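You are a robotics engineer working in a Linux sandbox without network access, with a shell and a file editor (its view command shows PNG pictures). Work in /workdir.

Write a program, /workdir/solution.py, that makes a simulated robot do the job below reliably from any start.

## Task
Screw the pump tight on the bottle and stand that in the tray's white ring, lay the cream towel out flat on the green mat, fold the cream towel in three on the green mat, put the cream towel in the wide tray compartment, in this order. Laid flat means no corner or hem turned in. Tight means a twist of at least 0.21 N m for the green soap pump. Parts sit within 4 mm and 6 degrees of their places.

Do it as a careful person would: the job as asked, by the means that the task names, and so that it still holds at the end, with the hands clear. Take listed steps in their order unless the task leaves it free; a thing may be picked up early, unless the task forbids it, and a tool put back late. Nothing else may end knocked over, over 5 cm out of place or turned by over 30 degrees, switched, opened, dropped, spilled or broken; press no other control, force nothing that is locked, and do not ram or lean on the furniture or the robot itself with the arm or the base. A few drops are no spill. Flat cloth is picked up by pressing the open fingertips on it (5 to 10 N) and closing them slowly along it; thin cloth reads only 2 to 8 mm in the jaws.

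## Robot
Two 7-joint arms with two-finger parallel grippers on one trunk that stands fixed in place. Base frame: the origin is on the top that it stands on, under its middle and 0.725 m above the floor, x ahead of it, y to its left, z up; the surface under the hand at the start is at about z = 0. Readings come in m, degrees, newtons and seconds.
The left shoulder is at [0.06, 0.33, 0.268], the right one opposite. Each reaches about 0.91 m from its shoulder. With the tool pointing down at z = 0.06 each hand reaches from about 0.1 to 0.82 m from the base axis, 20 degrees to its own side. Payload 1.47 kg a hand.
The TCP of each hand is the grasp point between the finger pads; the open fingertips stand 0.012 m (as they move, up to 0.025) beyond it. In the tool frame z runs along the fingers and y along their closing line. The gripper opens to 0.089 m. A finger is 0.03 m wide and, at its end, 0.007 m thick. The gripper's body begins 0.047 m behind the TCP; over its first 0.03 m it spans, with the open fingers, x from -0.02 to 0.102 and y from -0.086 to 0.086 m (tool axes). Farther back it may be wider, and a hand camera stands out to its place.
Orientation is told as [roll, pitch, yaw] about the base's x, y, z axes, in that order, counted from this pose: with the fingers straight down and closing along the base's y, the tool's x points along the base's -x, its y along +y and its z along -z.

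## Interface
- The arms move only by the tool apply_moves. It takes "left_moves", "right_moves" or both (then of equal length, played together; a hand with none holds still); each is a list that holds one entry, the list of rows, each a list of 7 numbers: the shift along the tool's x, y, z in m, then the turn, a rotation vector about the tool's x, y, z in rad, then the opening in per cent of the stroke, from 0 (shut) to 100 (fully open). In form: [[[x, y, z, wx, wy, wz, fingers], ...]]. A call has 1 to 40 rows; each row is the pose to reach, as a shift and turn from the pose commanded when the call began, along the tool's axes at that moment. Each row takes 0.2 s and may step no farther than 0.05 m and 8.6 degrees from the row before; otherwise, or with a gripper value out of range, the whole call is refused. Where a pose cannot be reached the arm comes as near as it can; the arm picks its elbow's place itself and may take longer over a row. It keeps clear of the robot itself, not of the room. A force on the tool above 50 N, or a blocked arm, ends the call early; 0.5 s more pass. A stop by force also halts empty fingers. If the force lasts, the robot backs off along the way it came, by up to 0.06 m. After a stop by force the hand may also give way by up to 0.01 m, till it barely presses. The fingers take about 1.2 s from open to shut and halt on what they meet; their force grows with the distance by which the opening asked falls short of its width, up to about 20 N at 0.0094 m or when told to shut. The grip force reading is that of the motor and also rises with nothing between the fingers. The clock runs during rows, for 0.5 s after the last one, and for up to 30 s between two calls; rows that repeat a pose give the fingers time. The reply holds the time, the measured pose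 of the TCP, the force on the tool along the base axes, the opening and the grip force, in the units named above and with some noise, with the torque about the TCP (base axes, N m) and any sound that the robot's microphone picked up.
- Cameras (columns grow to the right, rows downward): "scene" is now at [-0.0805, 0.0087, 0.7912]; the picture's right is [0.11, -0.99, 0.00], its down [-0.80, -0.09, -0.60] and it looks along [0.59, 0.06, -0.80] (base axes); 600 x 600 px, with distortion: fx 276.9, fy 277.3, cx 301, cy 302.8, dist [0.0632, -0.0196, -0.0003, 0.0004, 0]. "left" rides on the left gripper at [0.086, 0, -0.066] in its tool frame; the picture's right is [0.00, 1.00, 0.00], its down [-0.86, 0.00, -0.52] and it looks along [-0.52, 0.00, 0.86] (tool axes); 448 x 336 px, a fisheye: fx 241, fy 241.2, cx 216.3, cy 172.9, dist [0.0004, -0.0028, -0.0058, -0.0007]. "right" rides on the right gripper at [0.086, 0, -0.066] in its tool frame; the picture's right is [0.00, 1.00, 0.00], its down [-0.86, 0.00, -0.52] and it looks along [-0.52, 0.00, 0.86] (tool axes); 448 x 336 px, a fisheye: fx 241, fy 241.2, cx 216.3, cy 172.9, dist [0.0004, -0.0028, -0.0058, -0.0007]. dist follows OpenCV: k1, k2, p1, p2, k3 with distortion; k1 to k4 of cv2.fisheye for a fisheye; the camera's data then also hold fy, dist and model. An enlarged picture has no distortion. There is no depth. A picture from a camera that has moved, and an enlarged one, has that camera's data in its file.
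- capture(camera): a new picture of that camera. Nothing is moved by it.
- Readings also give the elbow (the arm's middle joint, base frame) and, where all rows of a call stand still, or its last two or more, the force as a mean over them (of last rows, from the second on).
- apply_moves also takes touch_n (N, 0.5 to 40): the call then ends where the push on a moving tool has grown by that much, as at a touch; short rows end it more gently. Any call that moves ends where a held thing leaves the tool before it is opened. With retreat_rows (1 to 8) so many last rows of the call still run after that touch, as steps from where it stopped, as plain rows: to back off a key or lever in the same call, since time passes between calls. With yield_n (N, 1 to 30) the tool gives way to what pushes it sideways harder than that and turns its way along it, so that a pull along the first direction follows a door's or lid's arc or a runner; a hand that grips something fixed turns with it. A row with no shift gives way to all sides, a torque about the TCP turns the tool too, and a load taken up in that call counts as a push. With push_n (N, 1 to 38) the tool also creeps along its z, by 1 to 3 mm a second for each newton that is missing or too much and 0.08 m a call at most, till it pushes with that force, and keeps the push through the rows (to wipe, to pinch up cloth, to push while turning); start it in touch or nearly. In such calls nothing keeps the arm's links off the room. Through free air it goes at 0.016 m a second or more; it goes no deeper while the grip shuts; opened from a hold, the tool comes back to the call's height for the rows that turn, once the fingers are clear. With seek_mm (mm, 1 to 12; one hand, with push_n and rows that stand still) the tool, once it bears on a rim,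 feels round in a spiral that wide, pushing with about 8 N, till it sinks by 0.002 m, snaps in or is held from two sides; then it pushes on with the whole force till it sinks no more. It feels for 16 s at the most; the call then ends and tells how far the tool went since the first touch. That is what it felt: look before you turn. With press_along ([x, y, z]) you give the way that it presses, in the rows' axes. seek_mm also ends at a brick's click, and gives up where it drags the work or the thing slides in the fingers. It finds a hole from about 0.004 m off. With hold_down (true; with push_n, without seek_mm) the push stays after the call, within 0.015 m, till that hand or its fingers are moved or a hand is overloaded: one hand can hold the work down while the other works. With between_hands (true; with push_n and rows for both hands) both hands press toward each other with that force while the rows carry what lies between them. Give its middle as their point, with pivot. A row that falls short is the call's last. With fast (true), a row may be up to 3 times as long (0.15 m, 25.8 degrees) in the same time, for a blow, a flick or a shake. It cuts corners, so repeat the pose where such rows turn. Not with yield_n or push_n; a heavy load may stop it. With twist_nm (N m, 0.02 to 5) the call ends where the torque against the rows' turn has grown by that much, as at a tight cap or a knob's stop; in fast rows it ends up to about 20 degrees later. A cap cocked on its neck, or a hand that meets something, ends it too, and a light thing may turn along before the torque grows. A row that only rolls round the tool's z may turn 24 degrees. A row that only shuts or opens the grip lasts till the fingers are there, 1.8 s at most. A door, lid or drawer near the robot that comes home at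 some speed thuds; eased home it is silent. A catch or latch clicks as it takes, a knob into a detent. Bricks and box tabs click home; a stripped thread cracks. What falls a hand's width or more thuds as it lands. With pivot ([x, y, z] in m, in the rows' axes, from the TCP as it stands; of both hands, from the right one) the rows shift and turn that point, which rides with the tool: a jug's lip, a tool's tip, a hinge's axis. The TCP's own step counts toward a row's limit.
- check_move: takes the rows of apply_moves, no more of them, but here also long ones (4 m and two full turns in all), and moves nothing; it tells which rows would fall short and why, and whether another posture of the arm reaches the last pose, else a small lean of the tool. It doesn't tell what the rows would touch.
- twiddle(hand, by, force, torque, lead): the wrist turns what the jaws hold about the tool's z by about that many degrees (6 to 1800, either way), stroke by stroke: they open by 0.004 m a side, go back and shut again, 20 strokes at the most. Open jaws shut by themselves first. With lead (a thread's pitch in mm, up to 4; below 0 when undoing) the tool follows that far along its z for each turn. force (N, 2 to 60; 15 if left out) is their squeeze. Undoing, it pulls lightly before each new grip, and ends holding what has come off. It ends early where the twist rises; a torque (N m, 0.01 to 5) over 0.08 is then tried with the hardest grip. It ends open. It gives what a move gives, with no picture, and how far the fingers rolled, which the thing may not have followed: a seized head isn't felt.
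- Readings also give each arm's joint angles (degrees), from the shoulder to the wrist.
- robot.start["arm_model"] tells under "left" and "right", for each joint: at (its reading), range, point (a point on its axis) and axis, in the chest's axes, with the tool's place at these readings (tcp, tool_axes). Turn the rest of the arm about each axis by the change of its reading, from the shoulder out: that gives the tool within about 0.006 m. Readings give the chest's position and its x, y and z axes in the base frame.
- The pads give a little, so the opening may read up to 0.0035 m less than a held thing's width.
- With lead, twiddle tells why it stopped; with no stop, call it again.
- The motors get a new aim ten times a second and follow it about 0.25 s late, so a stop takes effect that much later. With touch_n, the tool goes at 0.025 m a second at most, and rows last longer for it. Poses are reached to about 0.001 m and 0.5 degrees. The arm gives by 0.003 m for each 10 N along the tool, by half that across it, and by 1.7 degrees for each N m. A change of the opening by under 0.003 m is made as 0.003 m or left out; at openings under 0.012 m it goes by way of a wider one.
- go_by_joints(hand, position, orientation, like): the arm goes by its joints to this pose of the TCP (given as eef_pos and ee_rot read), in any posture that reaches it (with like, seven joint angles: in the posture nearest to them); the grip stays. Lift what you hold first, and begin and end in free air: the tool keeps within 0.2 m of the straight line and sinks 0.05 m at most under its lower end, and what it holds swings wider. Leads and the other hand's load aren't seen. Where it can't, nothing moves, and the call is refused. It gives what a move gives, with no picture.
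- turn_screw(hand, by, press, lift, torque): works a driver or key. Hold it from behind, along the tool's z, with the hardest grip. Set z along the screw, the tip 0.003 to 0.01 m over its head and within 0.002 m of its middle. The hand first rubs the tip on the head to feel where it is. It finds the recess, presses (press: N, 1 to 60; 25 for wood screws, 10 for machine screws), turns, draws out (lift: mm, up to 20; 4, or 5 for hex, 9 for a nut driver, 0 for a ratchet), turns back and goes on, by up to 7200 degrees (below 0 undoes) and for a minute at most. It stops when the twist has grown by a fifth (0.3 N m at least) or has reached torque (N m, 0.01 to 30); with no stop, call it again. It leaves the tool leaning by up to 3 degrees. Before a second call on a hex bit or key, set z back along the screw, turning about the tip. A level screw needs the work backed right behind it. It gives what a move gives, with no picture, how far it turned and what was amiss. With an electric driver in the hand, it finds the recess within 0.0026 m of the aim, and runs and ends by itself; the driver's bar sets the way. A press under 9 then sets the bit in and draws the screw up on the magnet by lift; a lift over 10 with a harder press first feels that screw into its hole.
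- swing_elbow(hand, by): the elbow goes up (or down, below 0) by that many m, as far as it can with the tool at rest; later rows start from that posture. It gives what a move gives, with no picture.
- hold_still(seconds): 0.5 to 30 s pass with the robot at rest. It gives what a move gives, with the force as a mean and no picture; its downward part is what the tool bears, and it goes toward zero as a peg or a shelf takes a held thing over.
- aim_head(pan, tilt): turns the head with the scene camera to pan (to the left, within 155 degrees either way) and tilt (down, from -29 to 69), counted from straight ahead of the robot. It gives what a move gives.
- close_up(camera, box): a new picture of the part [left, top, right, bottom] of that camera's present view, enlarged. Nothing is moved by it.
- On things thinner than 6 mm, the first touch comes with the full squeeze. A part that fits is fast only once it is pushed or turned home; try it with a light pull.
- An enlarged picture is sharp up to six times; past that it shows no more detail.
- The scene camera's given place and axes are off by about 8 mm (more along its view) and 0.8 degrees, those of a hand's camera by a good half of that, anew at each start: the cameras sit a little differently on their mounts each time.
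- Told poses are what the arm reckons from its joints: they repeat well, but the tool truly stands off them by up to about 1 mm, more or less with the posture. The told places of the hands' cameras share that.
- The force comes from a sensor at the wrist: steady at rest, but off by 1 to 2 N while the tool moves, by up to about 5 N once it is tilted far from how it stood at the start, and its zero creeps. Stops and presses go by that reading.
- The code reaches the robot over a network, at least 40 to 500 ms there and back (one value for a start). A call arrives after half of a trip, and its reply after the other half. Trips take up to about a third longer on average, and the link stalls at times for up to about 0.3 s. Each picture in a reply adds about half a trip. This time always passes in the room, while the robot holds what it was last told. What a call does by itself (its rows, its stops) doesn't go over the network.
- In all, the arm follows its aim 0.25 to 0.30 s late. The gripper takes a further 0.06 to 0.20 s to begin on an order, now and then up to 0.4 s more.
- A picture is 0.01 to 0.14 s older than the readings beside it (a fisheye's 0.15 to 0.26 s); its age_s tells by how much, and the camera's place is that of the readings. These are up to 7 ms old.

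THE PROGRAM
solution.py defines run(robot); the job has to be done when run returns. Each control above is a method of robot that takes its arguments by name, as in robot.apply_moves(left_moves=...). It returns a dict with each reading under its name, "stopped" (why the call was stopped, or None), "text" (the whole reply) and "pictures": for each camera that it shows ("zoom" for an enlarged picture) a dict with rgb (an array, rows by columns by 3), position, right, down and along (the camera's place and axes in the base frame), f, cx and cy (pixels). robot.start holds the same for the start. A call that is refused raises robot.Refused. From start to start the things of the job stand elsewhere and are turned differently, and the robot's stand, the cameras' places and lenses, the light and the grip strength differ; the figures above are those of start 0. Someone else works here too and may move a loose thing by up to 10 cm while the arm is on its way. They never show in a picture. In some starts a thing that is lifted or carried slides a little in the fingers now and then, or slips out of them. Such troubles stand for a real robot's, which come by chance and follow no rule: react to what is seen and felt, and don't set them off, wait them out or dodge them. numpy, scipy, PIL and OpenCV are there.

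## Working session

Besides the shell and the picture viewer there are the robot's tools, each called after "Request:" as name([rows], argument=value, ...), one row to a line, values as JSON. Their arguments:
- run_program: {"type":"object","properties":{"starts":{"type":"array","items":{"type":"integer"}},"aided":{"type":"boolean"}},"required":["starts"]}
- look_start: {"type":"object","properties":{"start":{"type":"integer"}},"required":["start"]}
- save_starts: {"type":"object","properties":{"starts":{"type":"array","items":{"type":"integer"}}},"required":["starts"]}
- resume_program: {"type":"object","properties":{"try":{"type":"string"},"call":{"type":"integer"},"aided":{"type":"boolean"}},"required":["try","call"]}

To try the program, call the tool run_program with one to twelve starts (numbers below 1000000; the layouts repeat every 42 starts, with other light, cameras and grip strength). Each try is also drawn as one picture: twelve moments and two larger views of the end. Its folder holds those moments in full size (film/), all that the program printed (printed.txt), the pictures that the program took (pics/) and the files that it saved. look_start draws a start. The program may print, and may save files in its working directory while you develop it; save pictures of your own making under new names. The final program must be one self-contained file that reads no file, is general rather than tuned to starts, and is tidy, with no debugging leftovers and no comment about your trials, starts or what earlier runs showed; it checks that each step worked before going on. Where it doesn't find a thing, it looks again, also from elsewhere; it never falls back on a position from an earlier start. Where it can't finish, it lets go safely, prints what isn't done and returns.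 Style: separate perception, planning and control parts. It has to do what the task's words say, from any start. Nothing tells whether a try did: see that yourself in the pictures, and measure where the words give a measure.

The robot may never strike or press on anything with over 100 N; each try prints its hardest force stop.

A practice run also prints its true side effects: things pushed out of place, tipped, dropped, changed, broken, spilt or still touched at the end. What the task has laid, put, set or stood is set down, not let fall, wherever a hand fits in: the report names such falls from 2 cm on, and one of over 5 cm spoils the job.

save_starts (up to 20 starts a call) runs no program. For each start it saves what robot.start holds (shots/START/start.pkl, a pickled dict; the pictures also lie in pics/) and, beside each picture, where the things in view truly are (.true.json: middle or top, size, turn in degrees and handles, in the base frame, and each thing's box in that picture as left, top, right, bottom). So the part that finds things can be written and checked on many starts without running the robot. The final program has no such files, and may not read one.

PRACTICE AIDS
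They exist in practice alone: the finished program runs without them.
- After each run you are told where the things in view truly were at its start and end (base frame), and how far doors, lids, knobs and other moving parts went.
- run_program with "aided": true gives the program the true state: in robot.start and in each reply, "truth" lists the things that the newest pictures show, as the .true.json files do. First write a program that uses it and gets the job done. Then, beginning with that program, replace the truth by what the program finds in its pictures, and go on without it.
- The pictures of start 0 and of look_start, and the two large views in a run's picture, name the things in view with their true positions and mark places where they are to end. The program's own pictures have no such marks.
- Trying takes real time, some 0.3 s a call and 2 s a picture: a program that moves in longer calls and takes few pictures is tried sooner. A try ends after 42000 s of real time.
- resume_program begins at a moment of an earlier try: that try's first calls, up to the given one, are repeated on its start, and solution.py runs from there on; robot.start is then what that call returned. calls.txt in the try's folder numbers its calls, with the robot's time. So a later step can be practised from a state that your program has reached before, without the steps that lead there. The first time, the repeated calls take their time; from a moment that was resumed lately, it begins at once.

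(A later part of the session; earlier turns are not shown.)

```bash
cd /workdir; cat src/37_cloth_plan.py src/60_towel.py
```

```text
# ---------------------------------------------------------------- planning: the towel

PINCH_HEIGHT = 0.02
FINGER_REACH = 0.025            # of the shut fingers beyond the TCP
HOVER_HEIGHT = 0.12
LAY_HEIGHT = 0.009              # of the fingertips when they let go
HANG_HEIGHT = 0.495
HEM_INSET = 0.028               # from a hem to the middle of the fingers that pinch it
SIDE_INSET = 0.02               # and from the hem's end
DIAGONAL_SPAN = 0.41
THIRD = TOWEL_SIZE[0] / 3
LAYER = 0.006
DOUBLED_SIZE = np.array([0.48, 0.22])
FEET = [(0.0, 0.0, 0.052), (0.06, 0.33, 0.075), (0.06, -0.33, 0.075)]         # of the pole and the arms: x, y, radius


def compartment(tray):
    return Box(tray.world(*COMPARTMENT_IN_TRAY), tray.yaw + 90, COMPARTMENT_SIZE[::-1])


def gap_to_circles(points, circles):
    return np.min([np.linalg.norm(points[..., :2] - (x, y), axis=-1) - radius for x, y, radius in circles], axis=0)


class Sites:
    """Rates places for the towel: on the mat, give or take `overhang`, and clear of all that stands about."""

    def __init__(self, room, overhang):
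        self.mat, self.view = room.mat, room.clutter.view
        points = self.view.points
        standing = FEET + [thing[-1, [0, 1, 3]] + [0, 0, 0.015] for thing in room.things.values()]
        wishes = [(room.tray.distance(points), 0.025, 0.015), (room.clutter.field, 0.03, 0.012),
                  (gap_to_circles(points, standing), 0.03, 0.02), (points[..., 0], 0.06, 0.02)]
        self.crowding = sum((np.maximum(wish - gap, 0) / scale) ** 2 + np.maximum(-gap, 0) / 0.003 for gap, wish, scale in wishes)
        self.field = self.crowding + (np.maximum(room.mat.distance(points) + 0.012, 0) / overhang) ** 2

    def _costs(self, centres, yaw, size):
        shape = Box([0, 0], yaw, size)
        values = self.view.at(self.field, centres[:, None] + np.vstack([shape.grid(45, 2), shape.grid(2, 27), shape.grid(7, 5)]))
        return values.max(1) + 2 * values.mean(1) + np.sum((centres[:, :2] - [0.4, 0.0]) ** 2, axis=1) / 0.25 ** 2

    def cost(self, box):
        return float(self._costs(box.centre[None], box.yaw, box.size)[0])

    def crowded(self, middle, yaw, length):
        """How hemmed in a line is."""
        return float(self.view.at(self.crowding, Box(middle, yaw, [length, 0]).grid(15, 1)).max())

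    def best(self, size):
        """The better sites for a rectangle as (cost, box), the best first; they differ in their bearings."""
        found = []
        for quarter, slant in itertools.product((0, 90), (0, -6, 6, -15, 15, -30, 30, 45)):
            yaw, centre = 90 + wrap(self.mat.yaw + quarter + slant - 90, 180), self.mat.centre
            for reach in (0.4, 0.05):
                centres = Box(centre, self.mat.yaw, [reach, reach]).grid(17, 17)
                costs = self._costs(centres, yaw, size)
                centre = centres[costs.argmin()]
            found.append((costs.min() + abs(slant) / 60, Box(centre, yaw, size)))
        found.sort(key=lambda site: site[0])
        return [site for i, site in enumerate(found) if site[0] < found[0][0] + 6
                and all(abs(wrap(site[1].yaw - better.yaw, 180)) > 10 for _, better in found[:i])]


class Pinch:
    """A way of pinching the cloth at a point.

    `outlet` is the bearing in which the cloth leaves the fingers; they close across it, turned by `twist`."""

    def __init__(self, point, outlet, twist, opening, cost=0.0, lean=0.0, scoop=0.0):
        self.point, self.outlet, self.twist, self.opening, self.cost, self.lean = point, outlet, twist, opening, cost, lean
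        self.axes = turn(heading(outlet - 90), scoop) @ tool(outlet + twist, lean)

    def pose(self, height):
        tip = self.point + UP * (height - PINCH_HEIGHT + 0.015 * abs(np.sin(np.radians(self.lean))))
        return tip - self.axes[:, 2] * PINCH_HEIGHT, self.axes

    def held(self, tips, outlet, lean=(0.0, 0.0)):
        """The pose that has the fingertips at a place and the outlet turned to a bearing."""
        axes = tool(outlet + self.twist, *lean)
        return tips - axes[:, 2] * FINGER_REACH, axes


class Way:
    """A script that begins over a pinch and goes on from it."""

    def __init__(self, pinch, poses, cost=0.0):
        self.pinch, self.cost = pinch, pinch.cost + cost
        self.poses = [pinch.pose(HOVER_HEIGHT), pinch.pose(PINCH_HEIGHT)] + poses


def fingers_clear(room, point, yaw, opening):
    """Whether the open fingertips can land at a point without meeting the tray's walls, the robot or anything else."""
    spots = Box(point, yaw, [0.034, opening + 0.03]).grid(3, 7)
    walls = room.tray.distance(spots)
    inside = compartment(room.tray).distance(spots).max() < 0
    return (inside or walls.min() > 0.004) and gap_to_circles(spots, FEET).min() > 0.005 and room.clutter.distance(spots).min() > 0


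def pinches_among(room, places, outlet, opening, scoop=0.0):
    """Pinches at the cheapest of the places (cost, point, twist) that are clear, with the hand turned and leant variously."""
    clear = [place for place in sorted(places, key=lambda place: place[0]) if fingers_clear(room, place[1], outlet + place[2], opening)]
    return [Pinch(room.floor(point), outlet, twist + flip, opening, cost + abs(lean) / 20, lean, scoop)
            for cost, point, twist in clear[:2] for flip in (0, 180) for lean in (0, 25, -25)]


def corner_pinches(room, corner):
    """Wide pinches that gather a corner from both sides."""
    places = [(60 * more + abs(twist) / 30, corner.point + heading(corner.inward) * (0.025 + more), twist)
              for more in (0.0, 0.01, 0.025, 0.045, 0.075) for twist in (0, -20, 20, -45, 45, 90)]
    return pinches_among(room, places, corner.inward, 0.071)


def hem_pinches(room, hem, corner, style=None):
    """Pinches that raise a ridge along a hem, near one of its ends."""
    inset, aside, twist, opening = style or (HEM_INSET, SIDE_INSET, 90, 0.04)
    along = hem.along if corner is hem.corners[0] else -hem.along
    places = [(40 * more + 120 * deeper, corner.point + along * (aside + more) - hem.outward * (inset + deeper), twist)
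              for more in (0.0, 0.02, 0.045) for deeper in (0.0, 0.012, 0.025)]
    return pinches_among(room, places, bearing(-hem.outward), opening)


def from_foot(hand, point):
    return point - [0.06, 0.33 * SIDE[hand], 0.07]


def strain(hand, point):
    """How hard a point is on an arm: too near its foot, too far away, or across the pole."""
    distance = np.linalg.norm(from_foot(hand, point))
    return max(0.22 - distance, 0) / 0.03 + max(distance - 0.68, 0) / 0.05 + (point[1] * SIDE[hand] < 0.05) * max(0.2 - point[0], 0) / 0.04


def leaning(hand, point, angle):
    """A lean (angle, bearing) that eases a point: outwards for reach, inwards near the arm's own foot."""
    offset, angle = from_foot(hand, point), min(angle, 25) if point[2] < 0.08 else angle
    if np.linalg.norm(offset[:2]) < 0.32 and np.linalg.norm(offset) < 0.45:
        return 0.9 * angle, bearing(-offset - [0.15, 0, 0])
    return (angle, bearing(offset)) if np.linalg.norm(offset) > 0.55 else (0, 0)


class Lay:
    """Holding the towel up by two points and drawing it down on a site.

    The site's first side points from the right hand to the left one; the hands go across it, `sense` times to its right.
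    `span` is the distance between the fingertips, and `bite` the depth of the cloth that is gathered in them."""

    def __init__(self, points, over, site, sense, spans, bite):
        self.points, self.site, self.span, self.onward = points, site, spans[1], -site.across * sense
        self.first_yaw = 90 + wrap(bearing(points["left"] - points["right"]) - 90)
        self.swivel = 90 + wrap(site.yaw - 90) - self.first_yaw
        depth, onward = site.size[1], self.onward
        hang, end = depth - bite, site.centre + onward * (depth / 2 - bite + 0.003)
        self.start = site.centre - onward * (depth / 2 + 0.033)
        self.frames = [(over + (self.start - over) * t + UP * (hang + 0.075 - 0.03 * t), self.swivel * t, spans[0])
                       for t in np.linspace(0, 1, 2 + int(abs(self.swivel) // 45))]
        self.frames += [(middle, self.swivel, self.span) for middle in (
            self.start + onward * 0.07 + UP * (hang - 0.03), end + onward * VAR["drop"][0] + UP * VAR["drop"][1], end + UP * LAY_HEIGHT)]

    def track(self, hand):
        """The hand's places, with the angle that the towel has turned by then."""
        return [(middle + heading(self.first_yaw + swivel) * span / 2 * SIDE[hand], swivel) for middle, swivel, span in self.frames]

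    def cost(self, sites):
        """How awkward it is likely to be; infinite where the hands would cross."""
        slants = np.abs([self.first_yaw - 90, self.first_yaw + self.swivel - 90])
        if slants.max() > 112:
            return np.inf
        strains = [strain(hand, point) for hand in HANDS for point in (self.points[hand], self.track(hand)[-4][0], self.track(hand)[-1][0])]
        return (0.5 * np.sum((slants / 90) ** 2) + abs(self.swivel) / 150 + 0.6 * sum(strains)
                + 0.1 * sites.crowded(self.start, self.site.yaw, self.span))

    def ways(self, hand, pinches, slacks=(0,)):
        track = self.track(hand)
        lean_at = lambda p, lean: (VAR["tilt"], bearing(self.onward)) if VAR["tilt"] and p[2] < 0.08 else leaning(hand, p, lean)
        return [Way(pinch, [pinch.pose(0.07)] + [pinch.held(p, pinch.outlet + swivel + slack, lean_at(p, lean)) for p, swivel in track],
                    abs(slack) / 40 + lean / 125) for pinch in pinches for slack in slacks for lean in (0, 25, 50)]


class Trail:
    """Lifting the towel by one point and drawing it down again, so that its lowest corner lies out on the site."""

    def __init__(self, site, hand):
        self.site, self.hand, self.aside = site, hand, site.along * SIDE[hand]
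        self.start, self.outlet = site.centre - self.aside * 0.07, bearing(-self.aside)
        self.points = [self.start + self.aside * run + UP * height
                       for run, height in ((0.0, HANG_HEIGHT), (0.08, 0.415), (0.29, 0.195), (0.29, 0.035))]

    def ways(self, pinches):
        return [Way(pinch, [pinch.pose(0.2)] + [pinch.held(p, self.outlet + slack, leaning(self.hand, p, lean)) for p in self.points],
                    abs(slack) / 120 + lean / 250)
                for pinch in pinches for slack in (0, -60, 60, -120, 120) for lean in (0, 25, 50)]

    def is_whole(self, tail):
        """Whether the tail came down as early as it does when the towel hangs from a corner."""
        return (tail - self.start) @ self.aside < 0.11

    def lays(self, tail):
        """Laying the towel down doubled, with its tail in the other hand."""
        return [Lay({self.hand: self.points[2], OTHER[self.hand]: tail}, self.site.centre, self.site, sense, (0.34, DIAGONAL_SPAN), 0.02)
                for sense in (1, -1)]


def trails(room, sites, corner):
    """Choices (cost, trail, hand, ways) for trailing the towel from a corner; the hand must not hide the tail from the head."""
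    pinches = corner_pinches(room, corner)
    for (cost, site), half_turn, hand in itertools.product(sites.best(DOUBLED_SIZE), (0, 180), HANDS):
        trail = Trail(site.facing(site.yaw + half_turn), hand)
        cost += min(lay.cost(sites) for lay in trail.lays(trail.start)) + strain(hand, corner.point) + 8 * max(-trail.aside[0] - 0.2, 0)
        yield cost, trail, hand, lambda trail=trail: trail.ways(pinches)


def hem_lays(room, sites, places, hem):
    """Choices (cost, lay, ways of a hand) for laying the towel out on one of the places (cost, box) by one of its hems."""
    square = {corner: corner.fault < 1.6 and corner.angle > 70 for corner in hem.corners}
    pinches = {c: hem_pinches(room, hem, c, VAR["lay"]) if square[c] else corner_pinches(room, c) for c in hem.corners}
    if not all(pinches.values()):
        return
    held = [pinches[corner][0].point for corner in hem.corners]
    over = at_height(np.mean(held, 0) - hem.outward * 0.35 * hem.depth, 0.0)
    span = min(hem.length - 2 * SIDE_INSET, np.linalg.norm(held[0] - held[1]))
    bite = VAR["lay"][0] + (VAR["lay"][3] / 2 if VAR["lay"][2] else 0.015)
    for (cost, site), half_turn, sense, face in itertools.product(places, (0, 180), (1, -1), VAR["faces"]):
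        corners = dict(zip(HANDS, hem.corners[::-sense * face]))
        lay = Lay({hand: corners[hand].point for hand in HANDS}, over, site.facing(site.yaw + half_turn + 90 * (not hem.long)),
                  sense, (span - 0.005, span + 0.005), bite)
        lay.face, lay.hem = face, hem
        yield (hem.fault + cost + lay.cost(sites) + VAR["faces"].index(face) * VAR["other face"], lay,
               lambda hand, lay=lay, at=corners: lay.ways(hand, pinches[at[hand]], (0,) if square[at[hand]] else (0, -30, 30)))


def diagonal_lays(room, sites, trail, held, pose, tail):
    """Choices for laying the trailed towel down doubled, with its tail in the second hand."""
    hand, other = trail.hand, OTHER[trail.hand]
    pinches = {hand: [Pinch(at_height(pose[0], 0.0), trail.outlet, held.twist, held.opening)], other: corner_pinches(room, tail)}

    def ways(lay, h):
        found = lay.ways(h, pinches[h], (0, -30, 30, -70, 70))
        for way in found if h == hand else []:
            way.poses[:3] = [pose] * 3
        return found
    return [(lay.cost(sites), lay, lambda h, lay=lay: ways(lay, h)) for lay in trail.lays(tail.point)]


def fold_ways(pinches, crease, out, tip_over, below):
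    """Turning the flap that lies towards `out` over a crease, onto cloth that is `below` thick."""
    ways = []
    for pinch in pinches:
        reach, poses = 2 * (pinch.point - crease) @ out - VAR["short"](pinch), []
        for angle in (25, 60, 90, 120, 155, 180):
            share, rise = (1 - np.cos(np.radians(angle))) / 2, np.sin(np.radians(angle)) * 0.36 * reach
            axes = turn(np.cross(out, UP), tip_over * angle / 180) @ pinch.axes
            tips = pinch.point - out * reach * share + UP * (rise + 0.004 + angle / 180 * (below + 0.004 + tip_over / 7000))
            poses.append((tips - axes[:, 2] * FINGER_REACH, axes))
        away = poses[-1][0] + (-out * 0.045 if VAR["sweep"] else -axes[:, 2] * 0.04)
        ways.append(Way(pinch, poses + [(away, axes), (away + UP * 0.06, axes)]))
    return ways


def folds(room, box, tips, flap, below):
    """Choices for turning a flap over with both hands, from the end that the box faces; `tips` are the cloth's corners."""
    crease = box.world(box.size[0] / 2 - flap, 0)
    hem = Hem(tips[3], tips[0], False)
    pinches = {corner: hem_pinches(room, hem, corner, VAR["fold"]) for corner in hem.corners}
    for sense, (rank, tip_over) in itertools.product((1, -1), enumerate(VAR["tip"])):
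        corners = dict(zip(HANDS, hem.corners[::-sense]))
        if hem.along[1] * sense > -0.4:
            yield (3.0 * rank - hem.along[1] * sense, box,
                   lambda hand, at=corners, tip_over=tip_over: fold_ways(pinches[at[hand]], crease, box.along, tip_over, below))


def stow_ways(room, packet):
    """Taking the folded towel by one end, carrying it to the tray and drawing it down into the compartment."""
    (least, twist, opening, scoop), place, ways = VAR["stow"], compartment(room.tray), []
    for end, sense in itertools.product((1, -1), (1, -1)):
        places = [(40 * abs(aside) + 100 * deeper, packet.world(end * (packet.size[0] / 2 - least - deeper), aside), twist)
                  for aside in (0.0, -0.02, 0.02) for deeper in (0.0, 0.015, 0.03, 0.05)]
        for pinch in pinches_among(room, places, bearing(-end * packet.along), opening, scoop):
            ahead, aside = packet.local(pinch.point) * end
            onward, drop = place.along * sense, packet.size[0] / 2 + ahead
            last = place.centre + onward * (ahead - 0.02) + place.across * sense * aside + UP * (TRAY_FLOOR + FINGER_REACH + LAY_HEIGHT + 0.006)
            first = at_height(last - onward * (drop + 0.005), TRAY_FLOOR + drop + 0.035)
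            passing = [gap_to_circles(np.linspace(packet.centre, first, 12), thing[:, [0, 1, 3]]).min() for thing in room.things.values()]
            height = drop + (0.18 if min(passing, default=1.0) < 0.11 else 0.09)
            points = [at_height(first + onward * 0.03, height), first, first + onward * 0.06 - UP * 0.05,
                      last - onward * 0.035 + UP * 0.018, last, last + UP * 0.1]
            for tilt in (0, 25, -25, 45):
                axes = tool(bearing(-onward) + pinch.twist, tilt, bearing(-onward))
                ways.append(Way(pinch, [pinch.pose(0.05), (at_height(packet.centre, height), pinch.axes)] + [(p, axes) for p in points],
                                abs(tilt - 10) / 50))
    return ways


class Chooser:
    """Rehearses the more promising of some choices and takes the best; after setbacks it varies its choice."""

    def __init__(self, planner):
        self.planner, self.doubt, self.chance = planner, 0.0, np.random.default_rng(0)

    def _best(self, choices, rehearse, most=10):
        found = []
        costed = [(choice[0] + self.doubt * self.chance.normal(), choice[1:]) for choice in choices if np.isfinite(choice[0])]
        for cost, choice in sorted(costed, key=lambda pair: pair[0])[:most]:
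            if len(found) == 3 or any(merit - paid > 11.0 - cost for merit, paid, _ in found):
                break
            merit, result = rehearse(*choice)
            found += [(merit, cost, result)] if result else []
        return max(found, key=lambda option: option[0] - option[1])[2] if found else None

    def _costs(self, ways):
        return np.array([way.cost for way in ways]) + 0.3 * self.doubt * self.chance.normal(size=len(ways))

    def one(self, choices, now):
        """For choices (cost, subject, hand, ways): the best subject, hand, plans and ways; or None."""
        def rehearse(subject, hand, make_ways):
            ways = make_ways()
            plans = ways and self.planner.one(hand, [way.poses for way in ways], now, self._costs(ways))
            plan = plans and self.planner.reachable(hand, plans, now)
            return (plan.merit + 5.5, (subject, hand, plans, ways)) if plan else (0.0, None)
        return self._best(choices, rehearse)

    def two(self, choices, now, from_here=()):
        """For choices (cost, subject, ways of a hand): the best subject, plans and pinches, in the order of moving; or None."""
        def rehearse(subject, ways_of):
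            ways = {hand: ways_of(hand) for hand in HANDS}
            plans = all(ways.values()) and self.planner.both({h: [way.poses for way in ways[h]] for h in HANDS}, now,
                                                             {h: self._costs(ways[h]) for h in HANDS}, from_here)
            for order in (HANDS, HANDS[::-1]) if plans else ():
                places, moving = dict(now), [hand for hand in order if hand not in from_here]
                for hand in moving:
                    if not self.planner.route(hand, plans[hand].joints[0], places):
                        break
                    places[hand] = plans[hand].joints[0]
                else:
                    return plans["left"].merit, (subject, plans, {h: ways[h][plans[h].index].pinch for h in moving})
            return 0.0, None
        return self._best(choices, rehearse)


# ---------------------------------------------------------------- the job: the towel

class Cloth:
    """The hands' skills with the towel."""

    def __init__(self, rig, eyes):
        self.rig, self.eyes, self.room, self.chooser = rig, eyes, rig.planner.room, Chooser(rig.planner)
        self.seen = None
        self.room.clutter = Clutter(self.room.mat, self.room.tray, eyes.overviews)

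    def look(self, around, height):
        """The towel's outline, seen with the arms out of the way."""
        self.rig.rest_both()
        self.seen = self.eyes.find_towel(around, height)
        self.room.clutter.update(self.seen)
        return self.seen

    def still_there(self):
        if self.seen.has_moved(self.eyes.towel(self.seen.around, self.seen.height)):
            raise Mishap("the towel has moved")

    def pinch(self, pinches, push=8):
        """Sets the fingertips of these hands on the cloth, then shuts them slowly along it."""
        rig = self.rig
        if not rig.follow({hand: [pinch.pose(0.055)] for hand, pinch in pinches.items()}, step=0.03,
                          grips={hand: percent(pinch.opening) for hand, pinch in pinches.items()}):
            raise Mishap("the hands don't get down to the towel")
        for hand, pinch in pinches.items():
            rig.move(hand, pinch.pose(0.008), step=0.004, touch_n=3)
        for hand in pinches:
            for _ in range(3):
                grips = np.linspace(percent(rig.gap(hand)), 0, 2 + int(rig.gap(hand) / 0.016))
                if rig.set_fingers([hand], *[grips[0]] * 3, *grips, push_n=push, press_along=(rig.pose(hand)[1].T @ -UP).tolist()):
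                    break
        rig.follow({hand: [(rig.pose(hand)[0] + UP * 0.008, rig.pose(hand)[1])] for hand in pinches})
        if not all(map(rig.holds, pinches)):
            raise Mishap("the fingers closed on nothing")

    def let_go(self, hands):
        rig = self.rig
        rig.set_fingers(hands, 50)
        rig.follow({hand: [(rig.pose(hand)[0] + UP * 0.08, rig.pose(hand)[1])] for hand in hands}, step=0.025)

    def carry(self, scripts, **options):
        """Moves hands that must get through and keep their hold on the cloth."""
        if not self.rig.follow(scripts, **options) or not all(map(self.rig.holds, scripts)):
            raise Mishap(self.rig.stopped() or "the towel was lost or a pose was out of reach")

    def take(self, plans, pinches):
        """Brings the hands over their places, one after the other, and pinches."""
        for hand in pinches:
            self.rig.begin(hand, [plans[hand]], check=False)
        if len(pinches) > 1:
            if not self.rig.in_reach({hand: plans[hand].poses[1:] for hand in HANDS}):
                for hand in HANDS:
                    self.rig.planner.bar(hand, plans[hand].joints[0])
                raise Mishap("the arms would be in each other's way")
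            self.still_there()
        self.pinch(pinches)

    def stretch(self, limit):
        """Draws the hands apart until the cloth is taut; gives the distance between the fingertips."""
        rig = self.rig
        between = rig.tips("left") - rig.tips("right")
        more = unit(between) * (limit - np.linalg.norm(between)) / 2
        rig.follow({hand: [(rig.pose(hand)[0] + more * SIDE[hand], rig.pose(hand)[1])] for hand in HANDS}, step=0.004, touch_n=3)
        return float(np.linalg.norm(rig.tips("left") - rig.tips("right")))

    def lay(self, lay, plans, widest):
        """Lifts the towel with both hands, draws it taut and lays it down."""
        self.carry({hand: plans[hand].poses[2:-3] for hand in HANDS}, step=0.035, smooth=True)
        wider = lay.site.along * (self.stretch(widest) - 0.002 - lay.span) / 2
        poses = {hand: [(position + wider * SIDE[hand], axes) for position, axes in plans[hand].poses[-3:]] for hand in HANDS}
        self.carry({hand: poses[hand][:2] for hand in HANDS}, step=0.02, smooth=True)
        self.carry({hand: poses[hand][2:] for hand in HANDS}, step=0.01)
        self.let_go(HANDS)

    def homes(self):
        """The best sites (cost, box) for the flat towel, rated also by how well the arms can fold it there."""
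        rated = []
        for cost, site in Sites(self.room, 0.025).best(TOWEL_SIZE)[:4]:
            ends = [folds(self.room, box, [Corner(point, 0.0) for point in box.corners()], THIRD, LAYER)
                    for box in (site, site.facing(site.yaw + 180))]
            chosen = [self.chooser.two(choices, dict.fromkeys(HANDS, REST_POSTURE)) for choices in ends]
            rated.append((1.5 * cost - 0.6 * min(found[1]["left"].merit if found else -10.0 for found in chosen), site))
        least = min(cost for cost, _ in rated)
        return [(cost - least, site) for cost, site in rated if cost < least + 4]

    def lay_by_hem(self, sites, places, hems):
        """Lays the towel out by one of the hems and gives the lay; None if the arms can't."""
        chosen = self.chooser.two([choice for hem in hems for choice in hem_lays(self.room, sites, places, hem)], self.rig.joints())
        if not chosen:
            return None
        lay, plans, pinches = chosen
        self.take(plans, pinches)
        self.lay(lay, plans, lay.site.size[0] - 2 * SIDE_INSET + 0.02)
        return lay

    def lay_by_diagonal(self, sites, corner):
        """Trails the towel from a corner, takes the corner that trails last, and lays it doubled; gives that corner, or None."""
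        rig = self.rig
        found = self.chooser.one(trails(self.room, sites, corner), rig.joints())
        if not found:
            return None
        trail, hand, plans, ways = found
        plan = rig.begin(hand, plans)
        held, tail, chosen = ways[plan.index].pinch, corner, None
        self.still_there()
        self.pinch({hand: held})
        self.carry({hand: plan.poses[2:4]}, step=0.035, smooth=True, rest=3)
        self.carry({hand: plan.poses[4:6]}, step=0.02, smooth=True)
        trailed = self.eyes.towel(trail.site.centre)
        if len(trailed.points):
            tail = trailed.far_end(at_height(rig.pose(hand)[0], 0.0), -trail.aside)
            if trail.is_whole(tail.point):
                chosen = self.chooser.two(diagonal_lays(self.room, sites, trail, held, rig.pose(hand), tail), rig.joints(), [hand])
        if chosen:
            self.take(*chosen[1:])
            self.lay(*chosen[:2], DIAGONAL_SPAN)
        else:
            self.carry({hand: plan.poses[6:]}, step=0.025)
            self.let_go([hand])
            self.chooser.doubt += 0.5
        return tail

    def fold(self, boxes, flap, below):
        """Turns a flap over from the end that one of the boxes faces, and gives that box; None if the arms can't."""
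        chosen = self.chooser.two([choice for box in boxes for choice in folds(self.room, box, self.seen.tips(box), flap, below)],
                                  self.rig.joints())
        if not chosen:
            return None
        box, plans, pinches = chosen
        self.take(plans, pinches)
        self.carry({hand: plans[hand].poses[2:-2] for hand in HANDS}, step=0.015, step_angle=5)
        self.rig.set_fingers(HANDS, VAR["open"])
        self.rig.follow({hand: plans[hand].poses[-2:] for hand in HANDS}, step=0.012)
        return box

    def stow(self, packet):
        """Carries the folded towel into the compartment; False if no arm can."""
        ways = stow_ways(self.room, packet)
        found = self.chooser.one([(0.0, packet, hand, lambda: ways) for hand in HANDS], self.rig.joints())
        if not found:
            return False
        hand = found[1]
        plan = self.rig.begin(hand, found[2])
        self.still_there()
        self.pinch({hand: ways[plan.index].pinch}, 10)
        self.carry({hand: plan.poses[2:4]}, step=0.02, smooth=True)
        self.carry({hand: plan.poses[4:6]}, step=0.025, step_angle=6, smooth=True, rest=3)
        self.carry({hand: plan.poses[6:-1]}, step=0.012)
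        self.rig.set_fingers([hand], 55)
        self.rig.move(hand, plan.poses[-1], step=0.02)
        return True

    def free_hands(self):
        """Lowers the towel onto the mat if it is held, and lets go."""
        rig = self.rig
        self.chooser.doubt += 0.7
        holding = {hand: rig.pose(hand) for hand in HANDS if rig.holds(hand)}
        middle = np.mean([pose[0] for pose in holding.values()], 0) if holding else np.zeros(3)
        if middle[2] > 0.2:
            home = at_height(Sites(self.room, 0.05).best(DOUBLED_SIZE)[0][1].centre - middle, 0.0)
            rig.follow({hand: [(position + home, axes)] for hand, (position, axes) in holding.items()}, step=0.025, smooth=True)
        if middle[2] > 0.07:
            rig.follow({hand: [(at_height(rig.pose(hand)[0], 0.06), rig.pose(hand)[1])] for hand in holding}, step=0.025)
        low = [hand for hand in HANDS if rig.pose(hand)[0][2] < 0.3 or hand in holding]
        if low:
            self.let_go(low)
```

```bash
cd /workdir; cat src/30_arm.py src/35_plan.py src/40_rig.py
```

```text
# ---------------------------------------------------------------- planning: the arms

# Balls that cover the right arm: (link, x, y, z, radius), from the shoulder with all joints at zero.
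ARM_BALLS = np.array([
    (0, 0, 0, -0.235, 0.060), (0, 0, 0, -0.160, 0.052), (1, 0, 0, -0.080, 0.052), (1, 0, 0, 0.000, 0.058),
    (2, 0, 0.085, 0.000, 0.055), (2, 0, 0.080, 0.105, 0.052), (2, 0, 0, 0.130, 0.055), (2, 0, 0, 0.210, 0.050),
    (3, 0.045, 0, 0.285, 0.062), (4, 0.050, -0.085, 0.293, 0.052), (4, -0.010, -0.075, 0.385, 0.050),
    (4, -0.025, 0, 0.420, 0.050), (4, -0.025, 0, 0.490, 0.046), (5, -0.025, -0.050, 0.555, 0.042),
    (5, -0.025, -0.055, 0.635, 0.044), (6, -0.025, 0.010, 0.635, 0.048), (6, -0.101, 0, 0.635, 0.048),
    (6, -0.101, 0, 0.705, 0.044)])
# Balls that cover a gripper and its camera: (x, y, z, radius) in the tool frame.
HAND_BALLS = np.array([
    (0, 0, -0.125, 0.040), (0, 0, -0.075, 0.030), (0.048, 0, -0.095, 0.022), (0.084, 0, -0.073, 0.024),
    (0, 0.050, -0.062, 0.022), (0, -0.050, -0.062, 0.022), (0, 0.025, -0.020, 0.017), (0, -0.025, -0.020, 0.017)])
BALL_RADII = np.r_[ARM_BALLS[:, 4], HAND_BALLS[:, 3]]
KEPT_RADII = BALL_RADII + 0.017 * (np.arange(len(BALL_RADII)) < 4)          # as the other arm has to keep off them
FIRST_HAND_BALL = len(ARM_BALLS)
FIRST_WRIST_BALL = FIRST_HAND_BALL - 4
FIRST_ELBOW_BALL = 8
# The head's pole with its bracket: (x, y, z, radius).
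POLE_BALLS = np.array([(0, 0, 0.03, 0.045), (0, 0, 0.09, 0.04), (0.04, 0, 0.125, 0.026)]
                      + [(-0.01 - 0.17 * z, 0, z, 0.028) for z in np.arange(0.18, 0.7, 0.05)]
                      + [(-0.13, 0, 0.78, 0.09)])
SHOULDER_SWEEP = 0.155          # the room that an arm needs about its shoulder to swing freely
READY_POSTURE = np.radians([0, -32, 0, 118, 0, 94, 0])
REST_POSTURE = np.radians([0, -32, 0, 100, 0, 40, 0])


def ball_gaps(a, radii_a, b, radii_b):
    """Smallest gap between two sets of balls; the leading axes are batches."""
    distance = np.linalg.norm(a[..., :, None, :] - b[..., None, :, :], axis=-1)
    return (distance - radii_a[:, None] - radii_b[None, :]).min(axis=(-1, -2))


class Arm:
    """Kinematics of one arm. Every method works on a batch of joint vectors."""

    def __init__(self, start, hand):
        model = start["arm_model"][hand]
        chest, origin = np.array(start["chest axes"]).T, np.array(start["chest position"])
        self.hand = hand
        self.limits = np.radians(model["range"])
        self.balls_at_zero = np.zeros((len(ARM_BALLS), 3))
        self._describe(np.array(model["point"]) @ chest.T + origin, np.array(model["axis"]) @ chest.T,
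                       chest @ model["tcp"] + origin, chest @ np.array(model["tool_axes"]).T)
        tcp, axes, points, directions, _ = self.forward(-np.radians([model["at"]]))
        self._describe(points[0], directions[0], tcp[0], axes[0])
        self.shoulder = self.points[0]
        self.balls_at_zero = self.shoulder + ARM_BALLS[:, 1:4] * [1, -SIDE[hand], 1]

    def _describe(self, points, directions, tcp, axes):
        self.points, self.directions, self.tcp = points, unit(directions), tcp
        self.axes = Rotation.from_matrix(axes).as_matrix()
        self.cross = np.array([np.cross(np.eye(3), d) for d in self.directions])

    def forward(self, q):
        """TCP, tool axes, joint points, joint axes and the frames of the links."""
        rotation, shift = np.tile(np.eye(3), (len(q), 1, 1)), np.zeros((len(q), 3))
        points, directions, frames = [], [], []
        for i, k in enumerate(self.cross):
            frames.append((rotation, shift))
            points.append(rotation @ self.points[i] + shift)
            directions.append(rotation @ self.directions[i])
            angle = q[:, i, None, None]
            rotation = rotation @ (np.eye(3) + np.sin(angle) * k + (1 - np.cos(angle)) * (k @ k))
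            shift = points[-1] - rotation @ self.points[i]
        return rotation @ self.tcp + shift, rotation @ self.axes, np.stack(points, 1), np.stack(directions, 1), frames

    def balls(self, q):
        tcp, axes, _, _, frames = self.forward(q)
        arm = [frames[int(link)][0] @ centre + frames[int(link)][1]
               for link, centre in zip(ARM_BALLS[:, 0], self.balls_at_zero)]
        hand = tcp[:, None] + HAND_BALLS[:, :3] @ axes.transpose(0, 2, 1)
        return np.concatenate([np.stack(arm, 1), hand], 1)

    def solve(self, q, position, axes, rounds):
        """Least joint motion from q towards a pose; gives the joints and the miss that is left."""
        for _ in range(rounds):
            tcp, now, points, directions, _ = self.forward(q)
            spin = Rotation.from_matrix(axes @ now.transpose(0, 2, 1)).as_rotvec()
            error = np.concatenate([position - tcp, 0.25 * spin], 1)
            jacobian = np.concatenate([np.cross(directions, tcp[:, None] - points), 0.25 * directions], 2)
            gram = jacobian.transpose(0, 2, 1) @ jacobian + 2e-4 * np.eye(6)
            change = (jacobian @ np.linalg.solve(gram, error[..., None]))[..., 0]
            q = q + change / np.maximum(1.0, np.abs(change).max(1, keepdims=True) / 0.5)
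        return q, np.linalg.norm(error, axis=1)

    def postures(self, positions, axes):
        """Postures with the elbow swung variously for each pose, and the pose that each belongs to."""
        swings = np.radians([-100, -70, -40, -15, 15, 40, 70, 100])
        owner = np.repeat(np.arange(len(positions)), len(swings))
        swing = np.tile(swings, len(positions))
        positions, axes = positions[owner], axes[owner]
        wrist = positions - 0.2 * axes[:, :, 2] - self.shoulder
        sense = self.directions[0, 2]
        azimuth = np.arctan2(wrist[:, 1], wrist[:, 0])
        roll = np.arctan2(axes[:, 1, 0], axes[:, 0, 0]) - azimuth
        far = np.clip((np.linalg.norm(wrist[:, :2], axis=1) - 0.3) / 0.35, 0, 1)
        q = np.stack([sense * (azimuth + swing * (1 - 0.7 * far)), -0.6 + 1.2 * far, -sense * swing * 0.8,
                      2.3 - 1.5 * far, 0 * far, 1.3 + 0 * far, -sense * wrap(roll, 2 * np.pi)], 1)
        q, miss = self.solve(q, positions, axes, 24)
        q = wrap(q, 2 * np.pi)
        good = (miss < 1e-3) & (self.room_in_joints(q) > 0.03) & (np.abs(q[:, 4]) < 2.6)
        return q[good], owner[good]

    def room_in_joints(self, q):
        room = np.minimum(q - self.limits[:, 0], self.limits[:, 1] - q)
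        return np.minimum(room.min(1), q[:, 3] - 0.12)

    def clearance(self, balls):
        """Smallest gap of the arm to itself, the other shoulder, the pole and the table."""
        radii, elbow, wrist, hand = BALL_RADII, FIRST_ELBOW_BALL, FIRST_WRIST_BALL, FIRST_HAND_BALL
        gaps = [ball_gaps(balls[:, wrist:], radii[wrist:], balls[:, :elbow], radii[:elbow]),
                ball_gaps(balls[:, hand:], radii[hand:], balls[:, elbow:wrist + 2], radii[elbow:wrist + 2]) + 0.01,
                ball_gaps(balls[:, wrist:], radii[wrist:], self.shoulder[None] * [1, -1, 1], np.array([SHOULDER_SWEEP])),
                ball_gaps(balls[:, 4:], radii[4:], POLE_BALLS[:, :3], POLE_BALLS[:, 3]),
                (balls[:, 4:hand, 2] - radii[4:hand]).min(1) - 0.01,
                (balls[:, hand:-2, 2] - radii[hand:-2]).min(1) + 0.005]
        return np.min(gaps, axis=0)


# ---------------------------------------------------------------- planning: motions

class Room:
    """Where the arms may go: low over the known work area only, and clear of the things in it."""

    SAFE_HEIGHT = 0.36
    LOW_HEIGHT = 0.05

    def __init__(self):
        self.mat = self.tray = self.clutter = None
        self.things = {}

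    def floor(self, point):
        """The point on the tray's floor or on the table that lies under a point."""
        return at_height(point, TRAY_FLOOR if self.tray.distance(point) < 0 else 0.0)

    def gap(self, balls, ignore=()):
        centres, radii = balls[:, 4:], BALL_RADII[4:]
        x, y, z = centres[..., 0], centres[..., 1], centres[..., 2] - radii
        within = np.minimum(0.62 - np.abs(y) - radii, 0.95 - x - radii)
        low = np.minimum(np.minimum(0.43 - x - radii, x - radii + 0.17), z - self.LOW_HEIGHT)
        if self.mat is not None:
            off = self.mat.distance(centres)
            low = np.maximum(low, np.maximum(0.06 - off, np.minimum(0.11 - off - radii, z - self.LOW_HEIGHT)))
        if self.tray is not None:
            near = 0.33 - self.tray.distance(centres) - radii
            low = np.maximum(low, near)
            if abs(self.tray.centre[1]) > 0.25:
                within = np.where(y * self.tray.centre[1] > 0, np.maximum(within, near), within)
        gaps = [within.min(1), np.maximum(low, z - self.SAFE_HEIGHT).min(1)]
        if self.tray is not None:
            gaps.append(np.maximum(self.tray.distance(centres) - radii, z - 0.015)[:, :-2].min(1))
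        if self.clutter is not None:
            gaps.append(np.maximum(self.clutter.distance(centres) - radii, z - 0.04).min(1))
        for name, thing in self.things.items():
            if name not in ignore:
                gaps.append(ball_gaps(centres, radii, thing[:, :3], thing[:, 3]))
        return np.min(gaps, axis=0)


class Plan:
    """One chosen way through a script: its number, its poses and the joints along them; `stops` ties these together."""

    def __init__(self, index, poses, joints, merit, counts):
        self.index, self.poses, self.joints, self.merit = index, poses, joints, merit
        self.stops = np.cumsum([0] + counts)


class Planner:
    """Chooses among scripts (lists of tool poses) by rehearsing them on the model of the arms."""

    def __init__(self, start, room):
        self.arms = {hand: Arm(start, hand) for hand in HANDS}
        self.room, self.refused = room, {hand: np.zeros((0, 7)) for hand in HANDS}

    def bar(self, hand, posture):
        """Notes a posture that the robot would not go to or go on from, so that plans avoid it."""
        self.refused[hand] = np.vstack([self.refused[hand], posture])

    @staticmethod
    def _counts(*script_sets):
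        return [max(steps_between(s[i], s[i + 1], 0.07, 16.0) for scripts in script_sets for s in scripts)
                for i in range(len(script_sets[0][0]) - 1)]

    def _rehearse(self, hand, scripts, counts, now, from_here, costs, ignore, other):
        """Feasible runs of the scripts, best first: script numbers, joints, balls and merits."""
        arm = self.arms[hand]
        paths = [s[:1] + [pose for a, b, n in zip(s, s[1:], counts) for pose in interpolate(a, b, n)] for s in scripts]
        positions = np.array([[pose[0] for pose in path] for path in paths])
        axes = np.array([[pose[1] for pose in path] for path in paths])
        if from_here:
            q, owner = np.tile(now, (len(scripts), 1)), np.arange(len(scripts))
        else:
            q, owner = arm.postures(positions[:, 0], axes[:, 0])
        other_balls = None if other is None else self.arms[OTHER[hand]].balls(other[None])[0]
        joints, balls = np.zeros((len(q), 0, 7)), np.zeros((len(q), 0, len(BALL_RADII), 3))
        ease = np.tile([1.0, 1.0], (len(q), 1))
        for k in range(positions.shape[1]):
            if not len(q):
                break
            q, miss = arm.solve(q, positions[owner, k], axes[owner, k], 4 if k else 8)
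            b = arm.balls(q)
            gap = np.minimum(arm.clearance(b), self.room.gap(b, ignore))
            if other_balls is not None:
                gap = np.minimum(gap, ball_gaps(b, BALL_RADII, other_balls, KEPT_RADII))
            if k or not from_here:
                ease = np.minimum(ease, np.stack([gap, arm.room_in_joints(q)], 1))
            keep = (miss < 0.004) & (ease[:, 0] > 0) & (ease[:, 1] > 0.01)
            joints, balls = np.concatenate([joints, q[:, None]], 1)[keep], np.concatenate([balls, b[:, None]], 1)[keep]
            q, owner, ease = q[keep], owner[keep], ease[keep]
        if not len(q):
            return owner, joints, balls, np.zeros(0)
        merit = (40 * np.minimum(ease[:, 0], 0.035) + 3 * np.minimum(ease[:, 1], 0.35) + 25 * np.minimum(ease[:, 1] - 0.1, 0)
                 + 4 * np.minimum(balls[:, :, FIRST_ELBOW_BALL, 2].min(1), 0.52)
                 - 0.12 * np.linalg.norm(joints[:, 0] - now, axis=1) - np.asarray(costs)[owner])
        merit -= 2 * np.sum(np.abs(joints[:, :1, :6] - self.refused[hand][:, :6]).max(-1) < 0.4, axis=1)
        order = np.argsort(-merit)
        return owner[order], joints[order], balls[order], merit[order]

    def one(self, hand, scripts, now, costs=None, from_here=False, ignore=()):
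        """Plans for one hand, best first, while the other arm stays where it is."""
        costs = np.zeros(len(scripts)) if costs is None else costs
        counts = self._counts(scripts)
        owner, joints, _, merit = self._rehearse(hand, scripts, counts, now[hand], from_here, costs, ignore, now[OTHER[hand]])
        return [Plan(int(i), scripts[i], q, m, counts) for i, q, m in zip(owner, joints, merit)]

    def both(self, scripts, now, costs=None, from_here=(), ignore=()):
        """The best pair of plans for both hands moving together, or None."""
        counts = self._counts(*scripts.values())
        runs = {}
        for hand in HANDS:
            cost = np.zeros(len(scripts[hand])) if costs is None else costs[hand]
            run = self._rehearse(hand, scripts[hand], counts, now[hand], hand in from_here, cost, ignore, None)
            if not len(run[0]):
                return None
            spread = np.argsort([np.sum(run[0][:i] == script) for i, script in enumerate(run[0])], kind="stable")
            runs[hand] = [part[spread[:36]] for part in run]
        left, right = runs["left"], runs["right"]
        first = FIRST_ELBOW_BALL
        outer = slice(first, None)
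        gaps = np.array([ball_gaps(b[None, :, outer], BALL_RADII[outer], right[2][:, :, outer], BALL_RADII[outer]).min(1)
                         for b in left[2]])
        for hand, shape in (("left", (-1, 1)), ("right", (1, -1))):
            base = runs[OTHER[hand]][2][0, 0, :first]
            gaps = np.minimum(gaps, ball_gaps(runs[hand][2], BALL_RADII, base, KEPT_RADII[:first]).min(1).reshape(shape))
        merit = np.where(gaps > 0.008, left[3][:, None] + right[3][None, :] + 60 * np.minimum(gaps, 0.04), -np.inf)
        best = np.unravel_index(np.argmax(merit), merit.shape)
        if not np.isfinite(merit[best]):
            return None
        return {hand: Plan(int(runs[hand][0][i]), scripts[hand][runs[hand][0][i]], runs[hand][1][i], merit[best], counts)
                for hand, i in zip(HANDS, best)}

    def swing_gap(self, hand, start, goal, other, ignore=()):
        """Smallest gap on the way when all joints go evenly from one posture to another."""
        arm = self.arms[hand]
        balls = arm.balls(np.linspace(start, goal, 24)[1:-1])
        other_balls = self.arms[OTHER[hand]].balls(other[None])[0]
        return min(arm.clearance(balls).min(), self.room.gap(balls, ignore).min(),
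                   ball_gaps(balls, BALL_RADII, other_balls, BALL_RADII).min())

    def route(self, hand, goal, now, ignore=(), detour=False):
        """Postures that lead to the goal posture: straight if that is clear, else by a higher way, else none."""
        arm, start, other = self.arms[hand], now[hand], now[OTHER[hand]]
        if not detour and self.swing_gap(hand, start, goal, other, ignore) > 0.012:
            return [goal]
        ends = np.array([start, goal])
        tcp, axes = arm.forward(ends)[:2]
        raised, _ = arm.solve(ends, np.column_stack([tcp[:, :2], np.maximum(tcp[:, 2] + 0.05, 0.36)]), axes, 12)
        raised = np.where(arm.room_in_joints(raised)[:, None] > 0, raised, ends)
        rests = [np.r_[READY_POSTURE[:6], roll] for roll in (0.0, np.clip(start[6], -2, 2), np.clip(goal[6], -2, 2))]
        routes = [] if detour else [[], [raised[0]], [raised[1]], [raised[0], raised[1]]]
        routes += [[rest] for rest in rests] + [[raised[0], rest, raised[1]] for rest in rests]
        gaps = np.array([min(self.swing_gap(hand, a, b, other, ignore) for a, b in zip([start] + stops, stops + [goal]))
                         for stops in routes])
        best = np.argmax(np.minimum(gaps, 0.015) - 0.001 * np.array([len(stops) for stops in routes]))
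        return routes[best] + [goal] if gaps[best] > min(0.0, self.swing_gap(hand, start, start, other, ignore)) - 0.003 else []

    def legs(self, hand, start, goal):
        """Postures on the even way from one to another, so many that the tool goes fairly straight between them."""
        for count in range(1, 6):
            way = self.arms[hand].forward(np.linspace(start, goal, 8 * count + 1))[0]
            parts = [way[8 * k:8 * k + 9] for k in range(count)]
            if all(np.linalg.norm(part - np.linspace(part[0], part[-1], 9), axis=1).max() < 0.16
                   and part[:, 2].min() > part[[0, -1], 2].min() - 0.035 for part in parts):
                break
        return np.linspace(start, goal, count + 1)[1:]

    def reachable(self, hand, plans, now):
        """The best of the plans to whose beginning there is a route, or None."""
        return next((plan for plan in plans[:1] + plans[1:24:4] if self.route(hand, plan.joints[0], now)), None)


# ---------------------------------------------------------------- control

def percent(opening):
    return float(np.clip(100 * opening / STROKE, 0, 100))


def tip_reach(opening):
    """How far the fingertips stand beyond the TCP."""
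    return float(np.interp(opening, [0, 0.03, 0.058, 0.08, 0.089], [0.025, 0.0245, 0.0215, 0.0160, 0.012]))


class Rig:
    """The robot, commanded in the base frame."""

    def __init__(self, robot, planner):
        self.robot, self.planner = robot, planner
        self.reply = robot.start
        self.grip = {hand: 100.0 if self.gap(hand) > 0.02 else 0.0 for hand in HANDS}

    def pose(self, hand):
        return np.array(self.reply[hand + "_eef_pos"]), axes_from_reading(self.reply[hand + "_ee_rot"])

    def tips(self, hand):
        position, axes = self.pose(hand)
        return position + axes[:, 2] * tip_reach(self.gap(hand))

    def gap(self, hand):
        return self.reply[hand + "_finger_gap"]

    def holds(self, hand):
        return self.grip[hand] == 0 and self.gap(hand) > 0.0015

    def force(self, hand):
        return np.array(self.reply[hand + "_force"])

    def torque(self, hand):
        return np.array(self.reply[hand + "_wrist_torque"])

    def joints(self):
        return {hand: np.radians(self.reply[hand + "_joint angles"]) for hand in HANDS}

    def stopped(self):
        return self.reply["stopped"] or ""

    def lost_hold(self):
        return "left the tool" in self.stopped()

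    def fell_short(self):
        return "out of reach" in self.reply["text"]

    def aim_head(self, pan, tilt):
        self.reply = self.robot.aim_head(pan=pan, tilt=tilt)

    def wait(self, seconds):
        self.reply = self.robot.hold_still(seconds=seconds)

    def send(self, rows, **options):
        """Plays rows that are given in the tool frames; False if the call ended early."""
        self.reply = self.robot.apply_moves(**{hand + "_moves": [r] for hand, r in rows.items()}, **options)
        for hand, r in rows.items():
            self.grip[hand] = r[-1][6]
        return not (self.stopped() or self.fell_short())

    def _rows(self, hand, poses, grip):
        (origin, axes), rows, last = self.pose(hand), [], np.zeros(3)
        for position, target in poses:
            spin = Rotation.from_matrix(axes.T @ target).as_rotvec()
            if np.linalg.norm(spin - last) > np.pi:
                spin -= 2 * np.pi * unit(spin)
            rows.append([*map(float, axes.T @ (position - origin)), *map(float, spin), grip])
            last = spin
        return rows

    def follow(self, scripts, step=0.04, step_angle=7.5, grips=None, rest=0, smooth=False, **options):
        """Takes each hand through its list of poses, together; False if they didn't get through."""
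        ways = {hand: [self.pose(hand)] + list(poses) for hand, poses in scripts.items()}
        counts = [max(steps_between(way[i], way[i + 1], step, step_angle) for way in ways.values())
                  for i in range(len(next(iter(scripts.values()))))]
        tracks = {hand: [pose for a, b, n in zip(way, way[1:], counts) for pose in interpolate(a, b, n)] + way[-1:] * rest
                  for hand, way in ways.items()}
        if smooth:
            tracks = {hand: smoothed(ways[hand][0], track) for hand, track in tracks.items()}
        grips = {**self.grip, **(grips or {})}
        first, holding, alarms = 0, list(filter(self.holds, scripts)), 0
        while first < max(map(len, tracks.values())):
            part = {hand: track[first:first + 40] for hand, track in tracks.items()}
            if self.send({hand: self._rows(hand, poses, grips[hand]) for hand, poses in part.items()}, **options):
                first += 40
            elif self.lost_hold() and all(map(self.holds, holding)) and alarms < 3:
                off = sum(np.linalg.norm([p - self.pose(hand)[0] for p, _ in poses], axis=1) for hand, poses in part.items())
                first, alarms = first + int(off.argmin()), alarms + 1
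            else:
                return False
        return True

    def move(self, hand, *poses, grip=None, **options):
        return self.follow({hand: poses}, grips=None if grip is None else {hand: grip}, **options)

    def carry(self, hand, *poses, **options):
        """Moves a hand that must get through, and must keep what it holds."""
        if not self.move(hand, *poses, **options):
            raise Mishap(self.stopped() or "a pose was out of reach")

    def shift(self, hand, offset, **options):
        position, axes = self.pose(hand)
        return self.move(hand, (position + offset, axes), **options)

    def set_fingers(self, hands, *grips, **options):
        """Opens or shuts through the given openings (per cent) with the tools at rest."""
        return self.send({hand: [[0.0] * 6 + [float(g)] for g in grips] for hand in hands}, **options)

    def in_reach(self, scripts):
        """Whether the robot itself expects to get through these poses."""
        rows = {hand + "_moves": [self._rows(hand, poses, self.grip[hand])] for hand, poses in scripts.items()}
        try:
            return "fall short" not in self.robot.check_move(**rows)["text"]
        except self.robot.Refused:
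            return True

    def _swing(self, hand, posture):
        for q in self.planner.legs(hand, self.joints()[hand], posture):
            tcp, axes = self.planner.arms[hand].forward(q[None])[:2]
            try:
                self.reply = self.robot.go_by_joints(hand=hand, position=tcp[0].tolist(), like=np.degrees(q).tolist(),
                                                     orientation=reading_from_axes(axes[0]).tolist())
            except self.robot.Refused:
                return False
            if self.stopped():
                raise Mishap(self.stopped())
        return True

    def swing_to(self, hand, posture, ignore=()):
        """Goes by the joints to a posture, in free air."""
        if np.abs(posture - self.joints()[hand]).max() < 0.02:
            return True
        for detour in (False, True):
            route = self.planner.route(hand, posture, self.joints(), ignore, detour)
            if not route or all(self._swing(hand, q) for q in route):
                return bool(route)
        self.planner.bar(hand, posture)
        return False

    def begin(self, hand, plans, ignore=(), check=True):
        """Brings the hand to the first pose of the best plan that it can go through with, and gives that plan."""
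        for plan in plans[:1] + plans[1:24:4]:
            if self.swing_to(hand, plan.joints[0], ignore):
                if not check or len(plan.poses) == 1 or self.in_reach({hand: plan.poses[1:]}):
                    return plan
        raise Mishap(f"the {hand} arm finds no way")

    def rest(self, hand):
        return self.swing_to(hand, REST_POSTURE)

    def rest_both(self):
        """Takes both arms out of the head's view; arms that are in each other's way are first drawn up and apart."""
        for _ in range(4):
            if all([self.rest(hand) for hand in HANDS + HANDS[:1]][1:]):
                return
            for hand in HANDS:
                position, axes = self.pose(hand)
                if np.abs(self.joints()[hand] - REST_POSTURE).max() > 0.1:
                    raised = at_height(position, max(position[2], 0.25))
                    self.move(hand, (raised, axes))
                    self.move(hand, ((raised + [0.4, 0.25 * SIDE[hand], 0.35]) / 2, axes))
        raise Failure("the arms can't be taken out of the way")

    def settle(self, hand):
        """Lets the hand stand for as long as its camera lags."""
        self.set_fingers([hand], self.grip[hand])

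    def set_down(self, hand, lowest=0.02):
        """Lowers what a hand holds until it meets something, lets go and lifts the hand."""
        if self.holds(hand):
            position, axes = self.pose(hand)
            self.move(hand, (at_height(position, lowest), axes), step=0.003, touch_n=2.5)
        self.set_fingers([hand], 50, 100)
        position, axes = self.pose(hand)
        if position[2] < 0.2:
            back = position - axes[:, 2] * 0.06
            self.move(hand, (back, axes), (at_height(back, max(back[2], 0.22)), axes), step=0.03)
```

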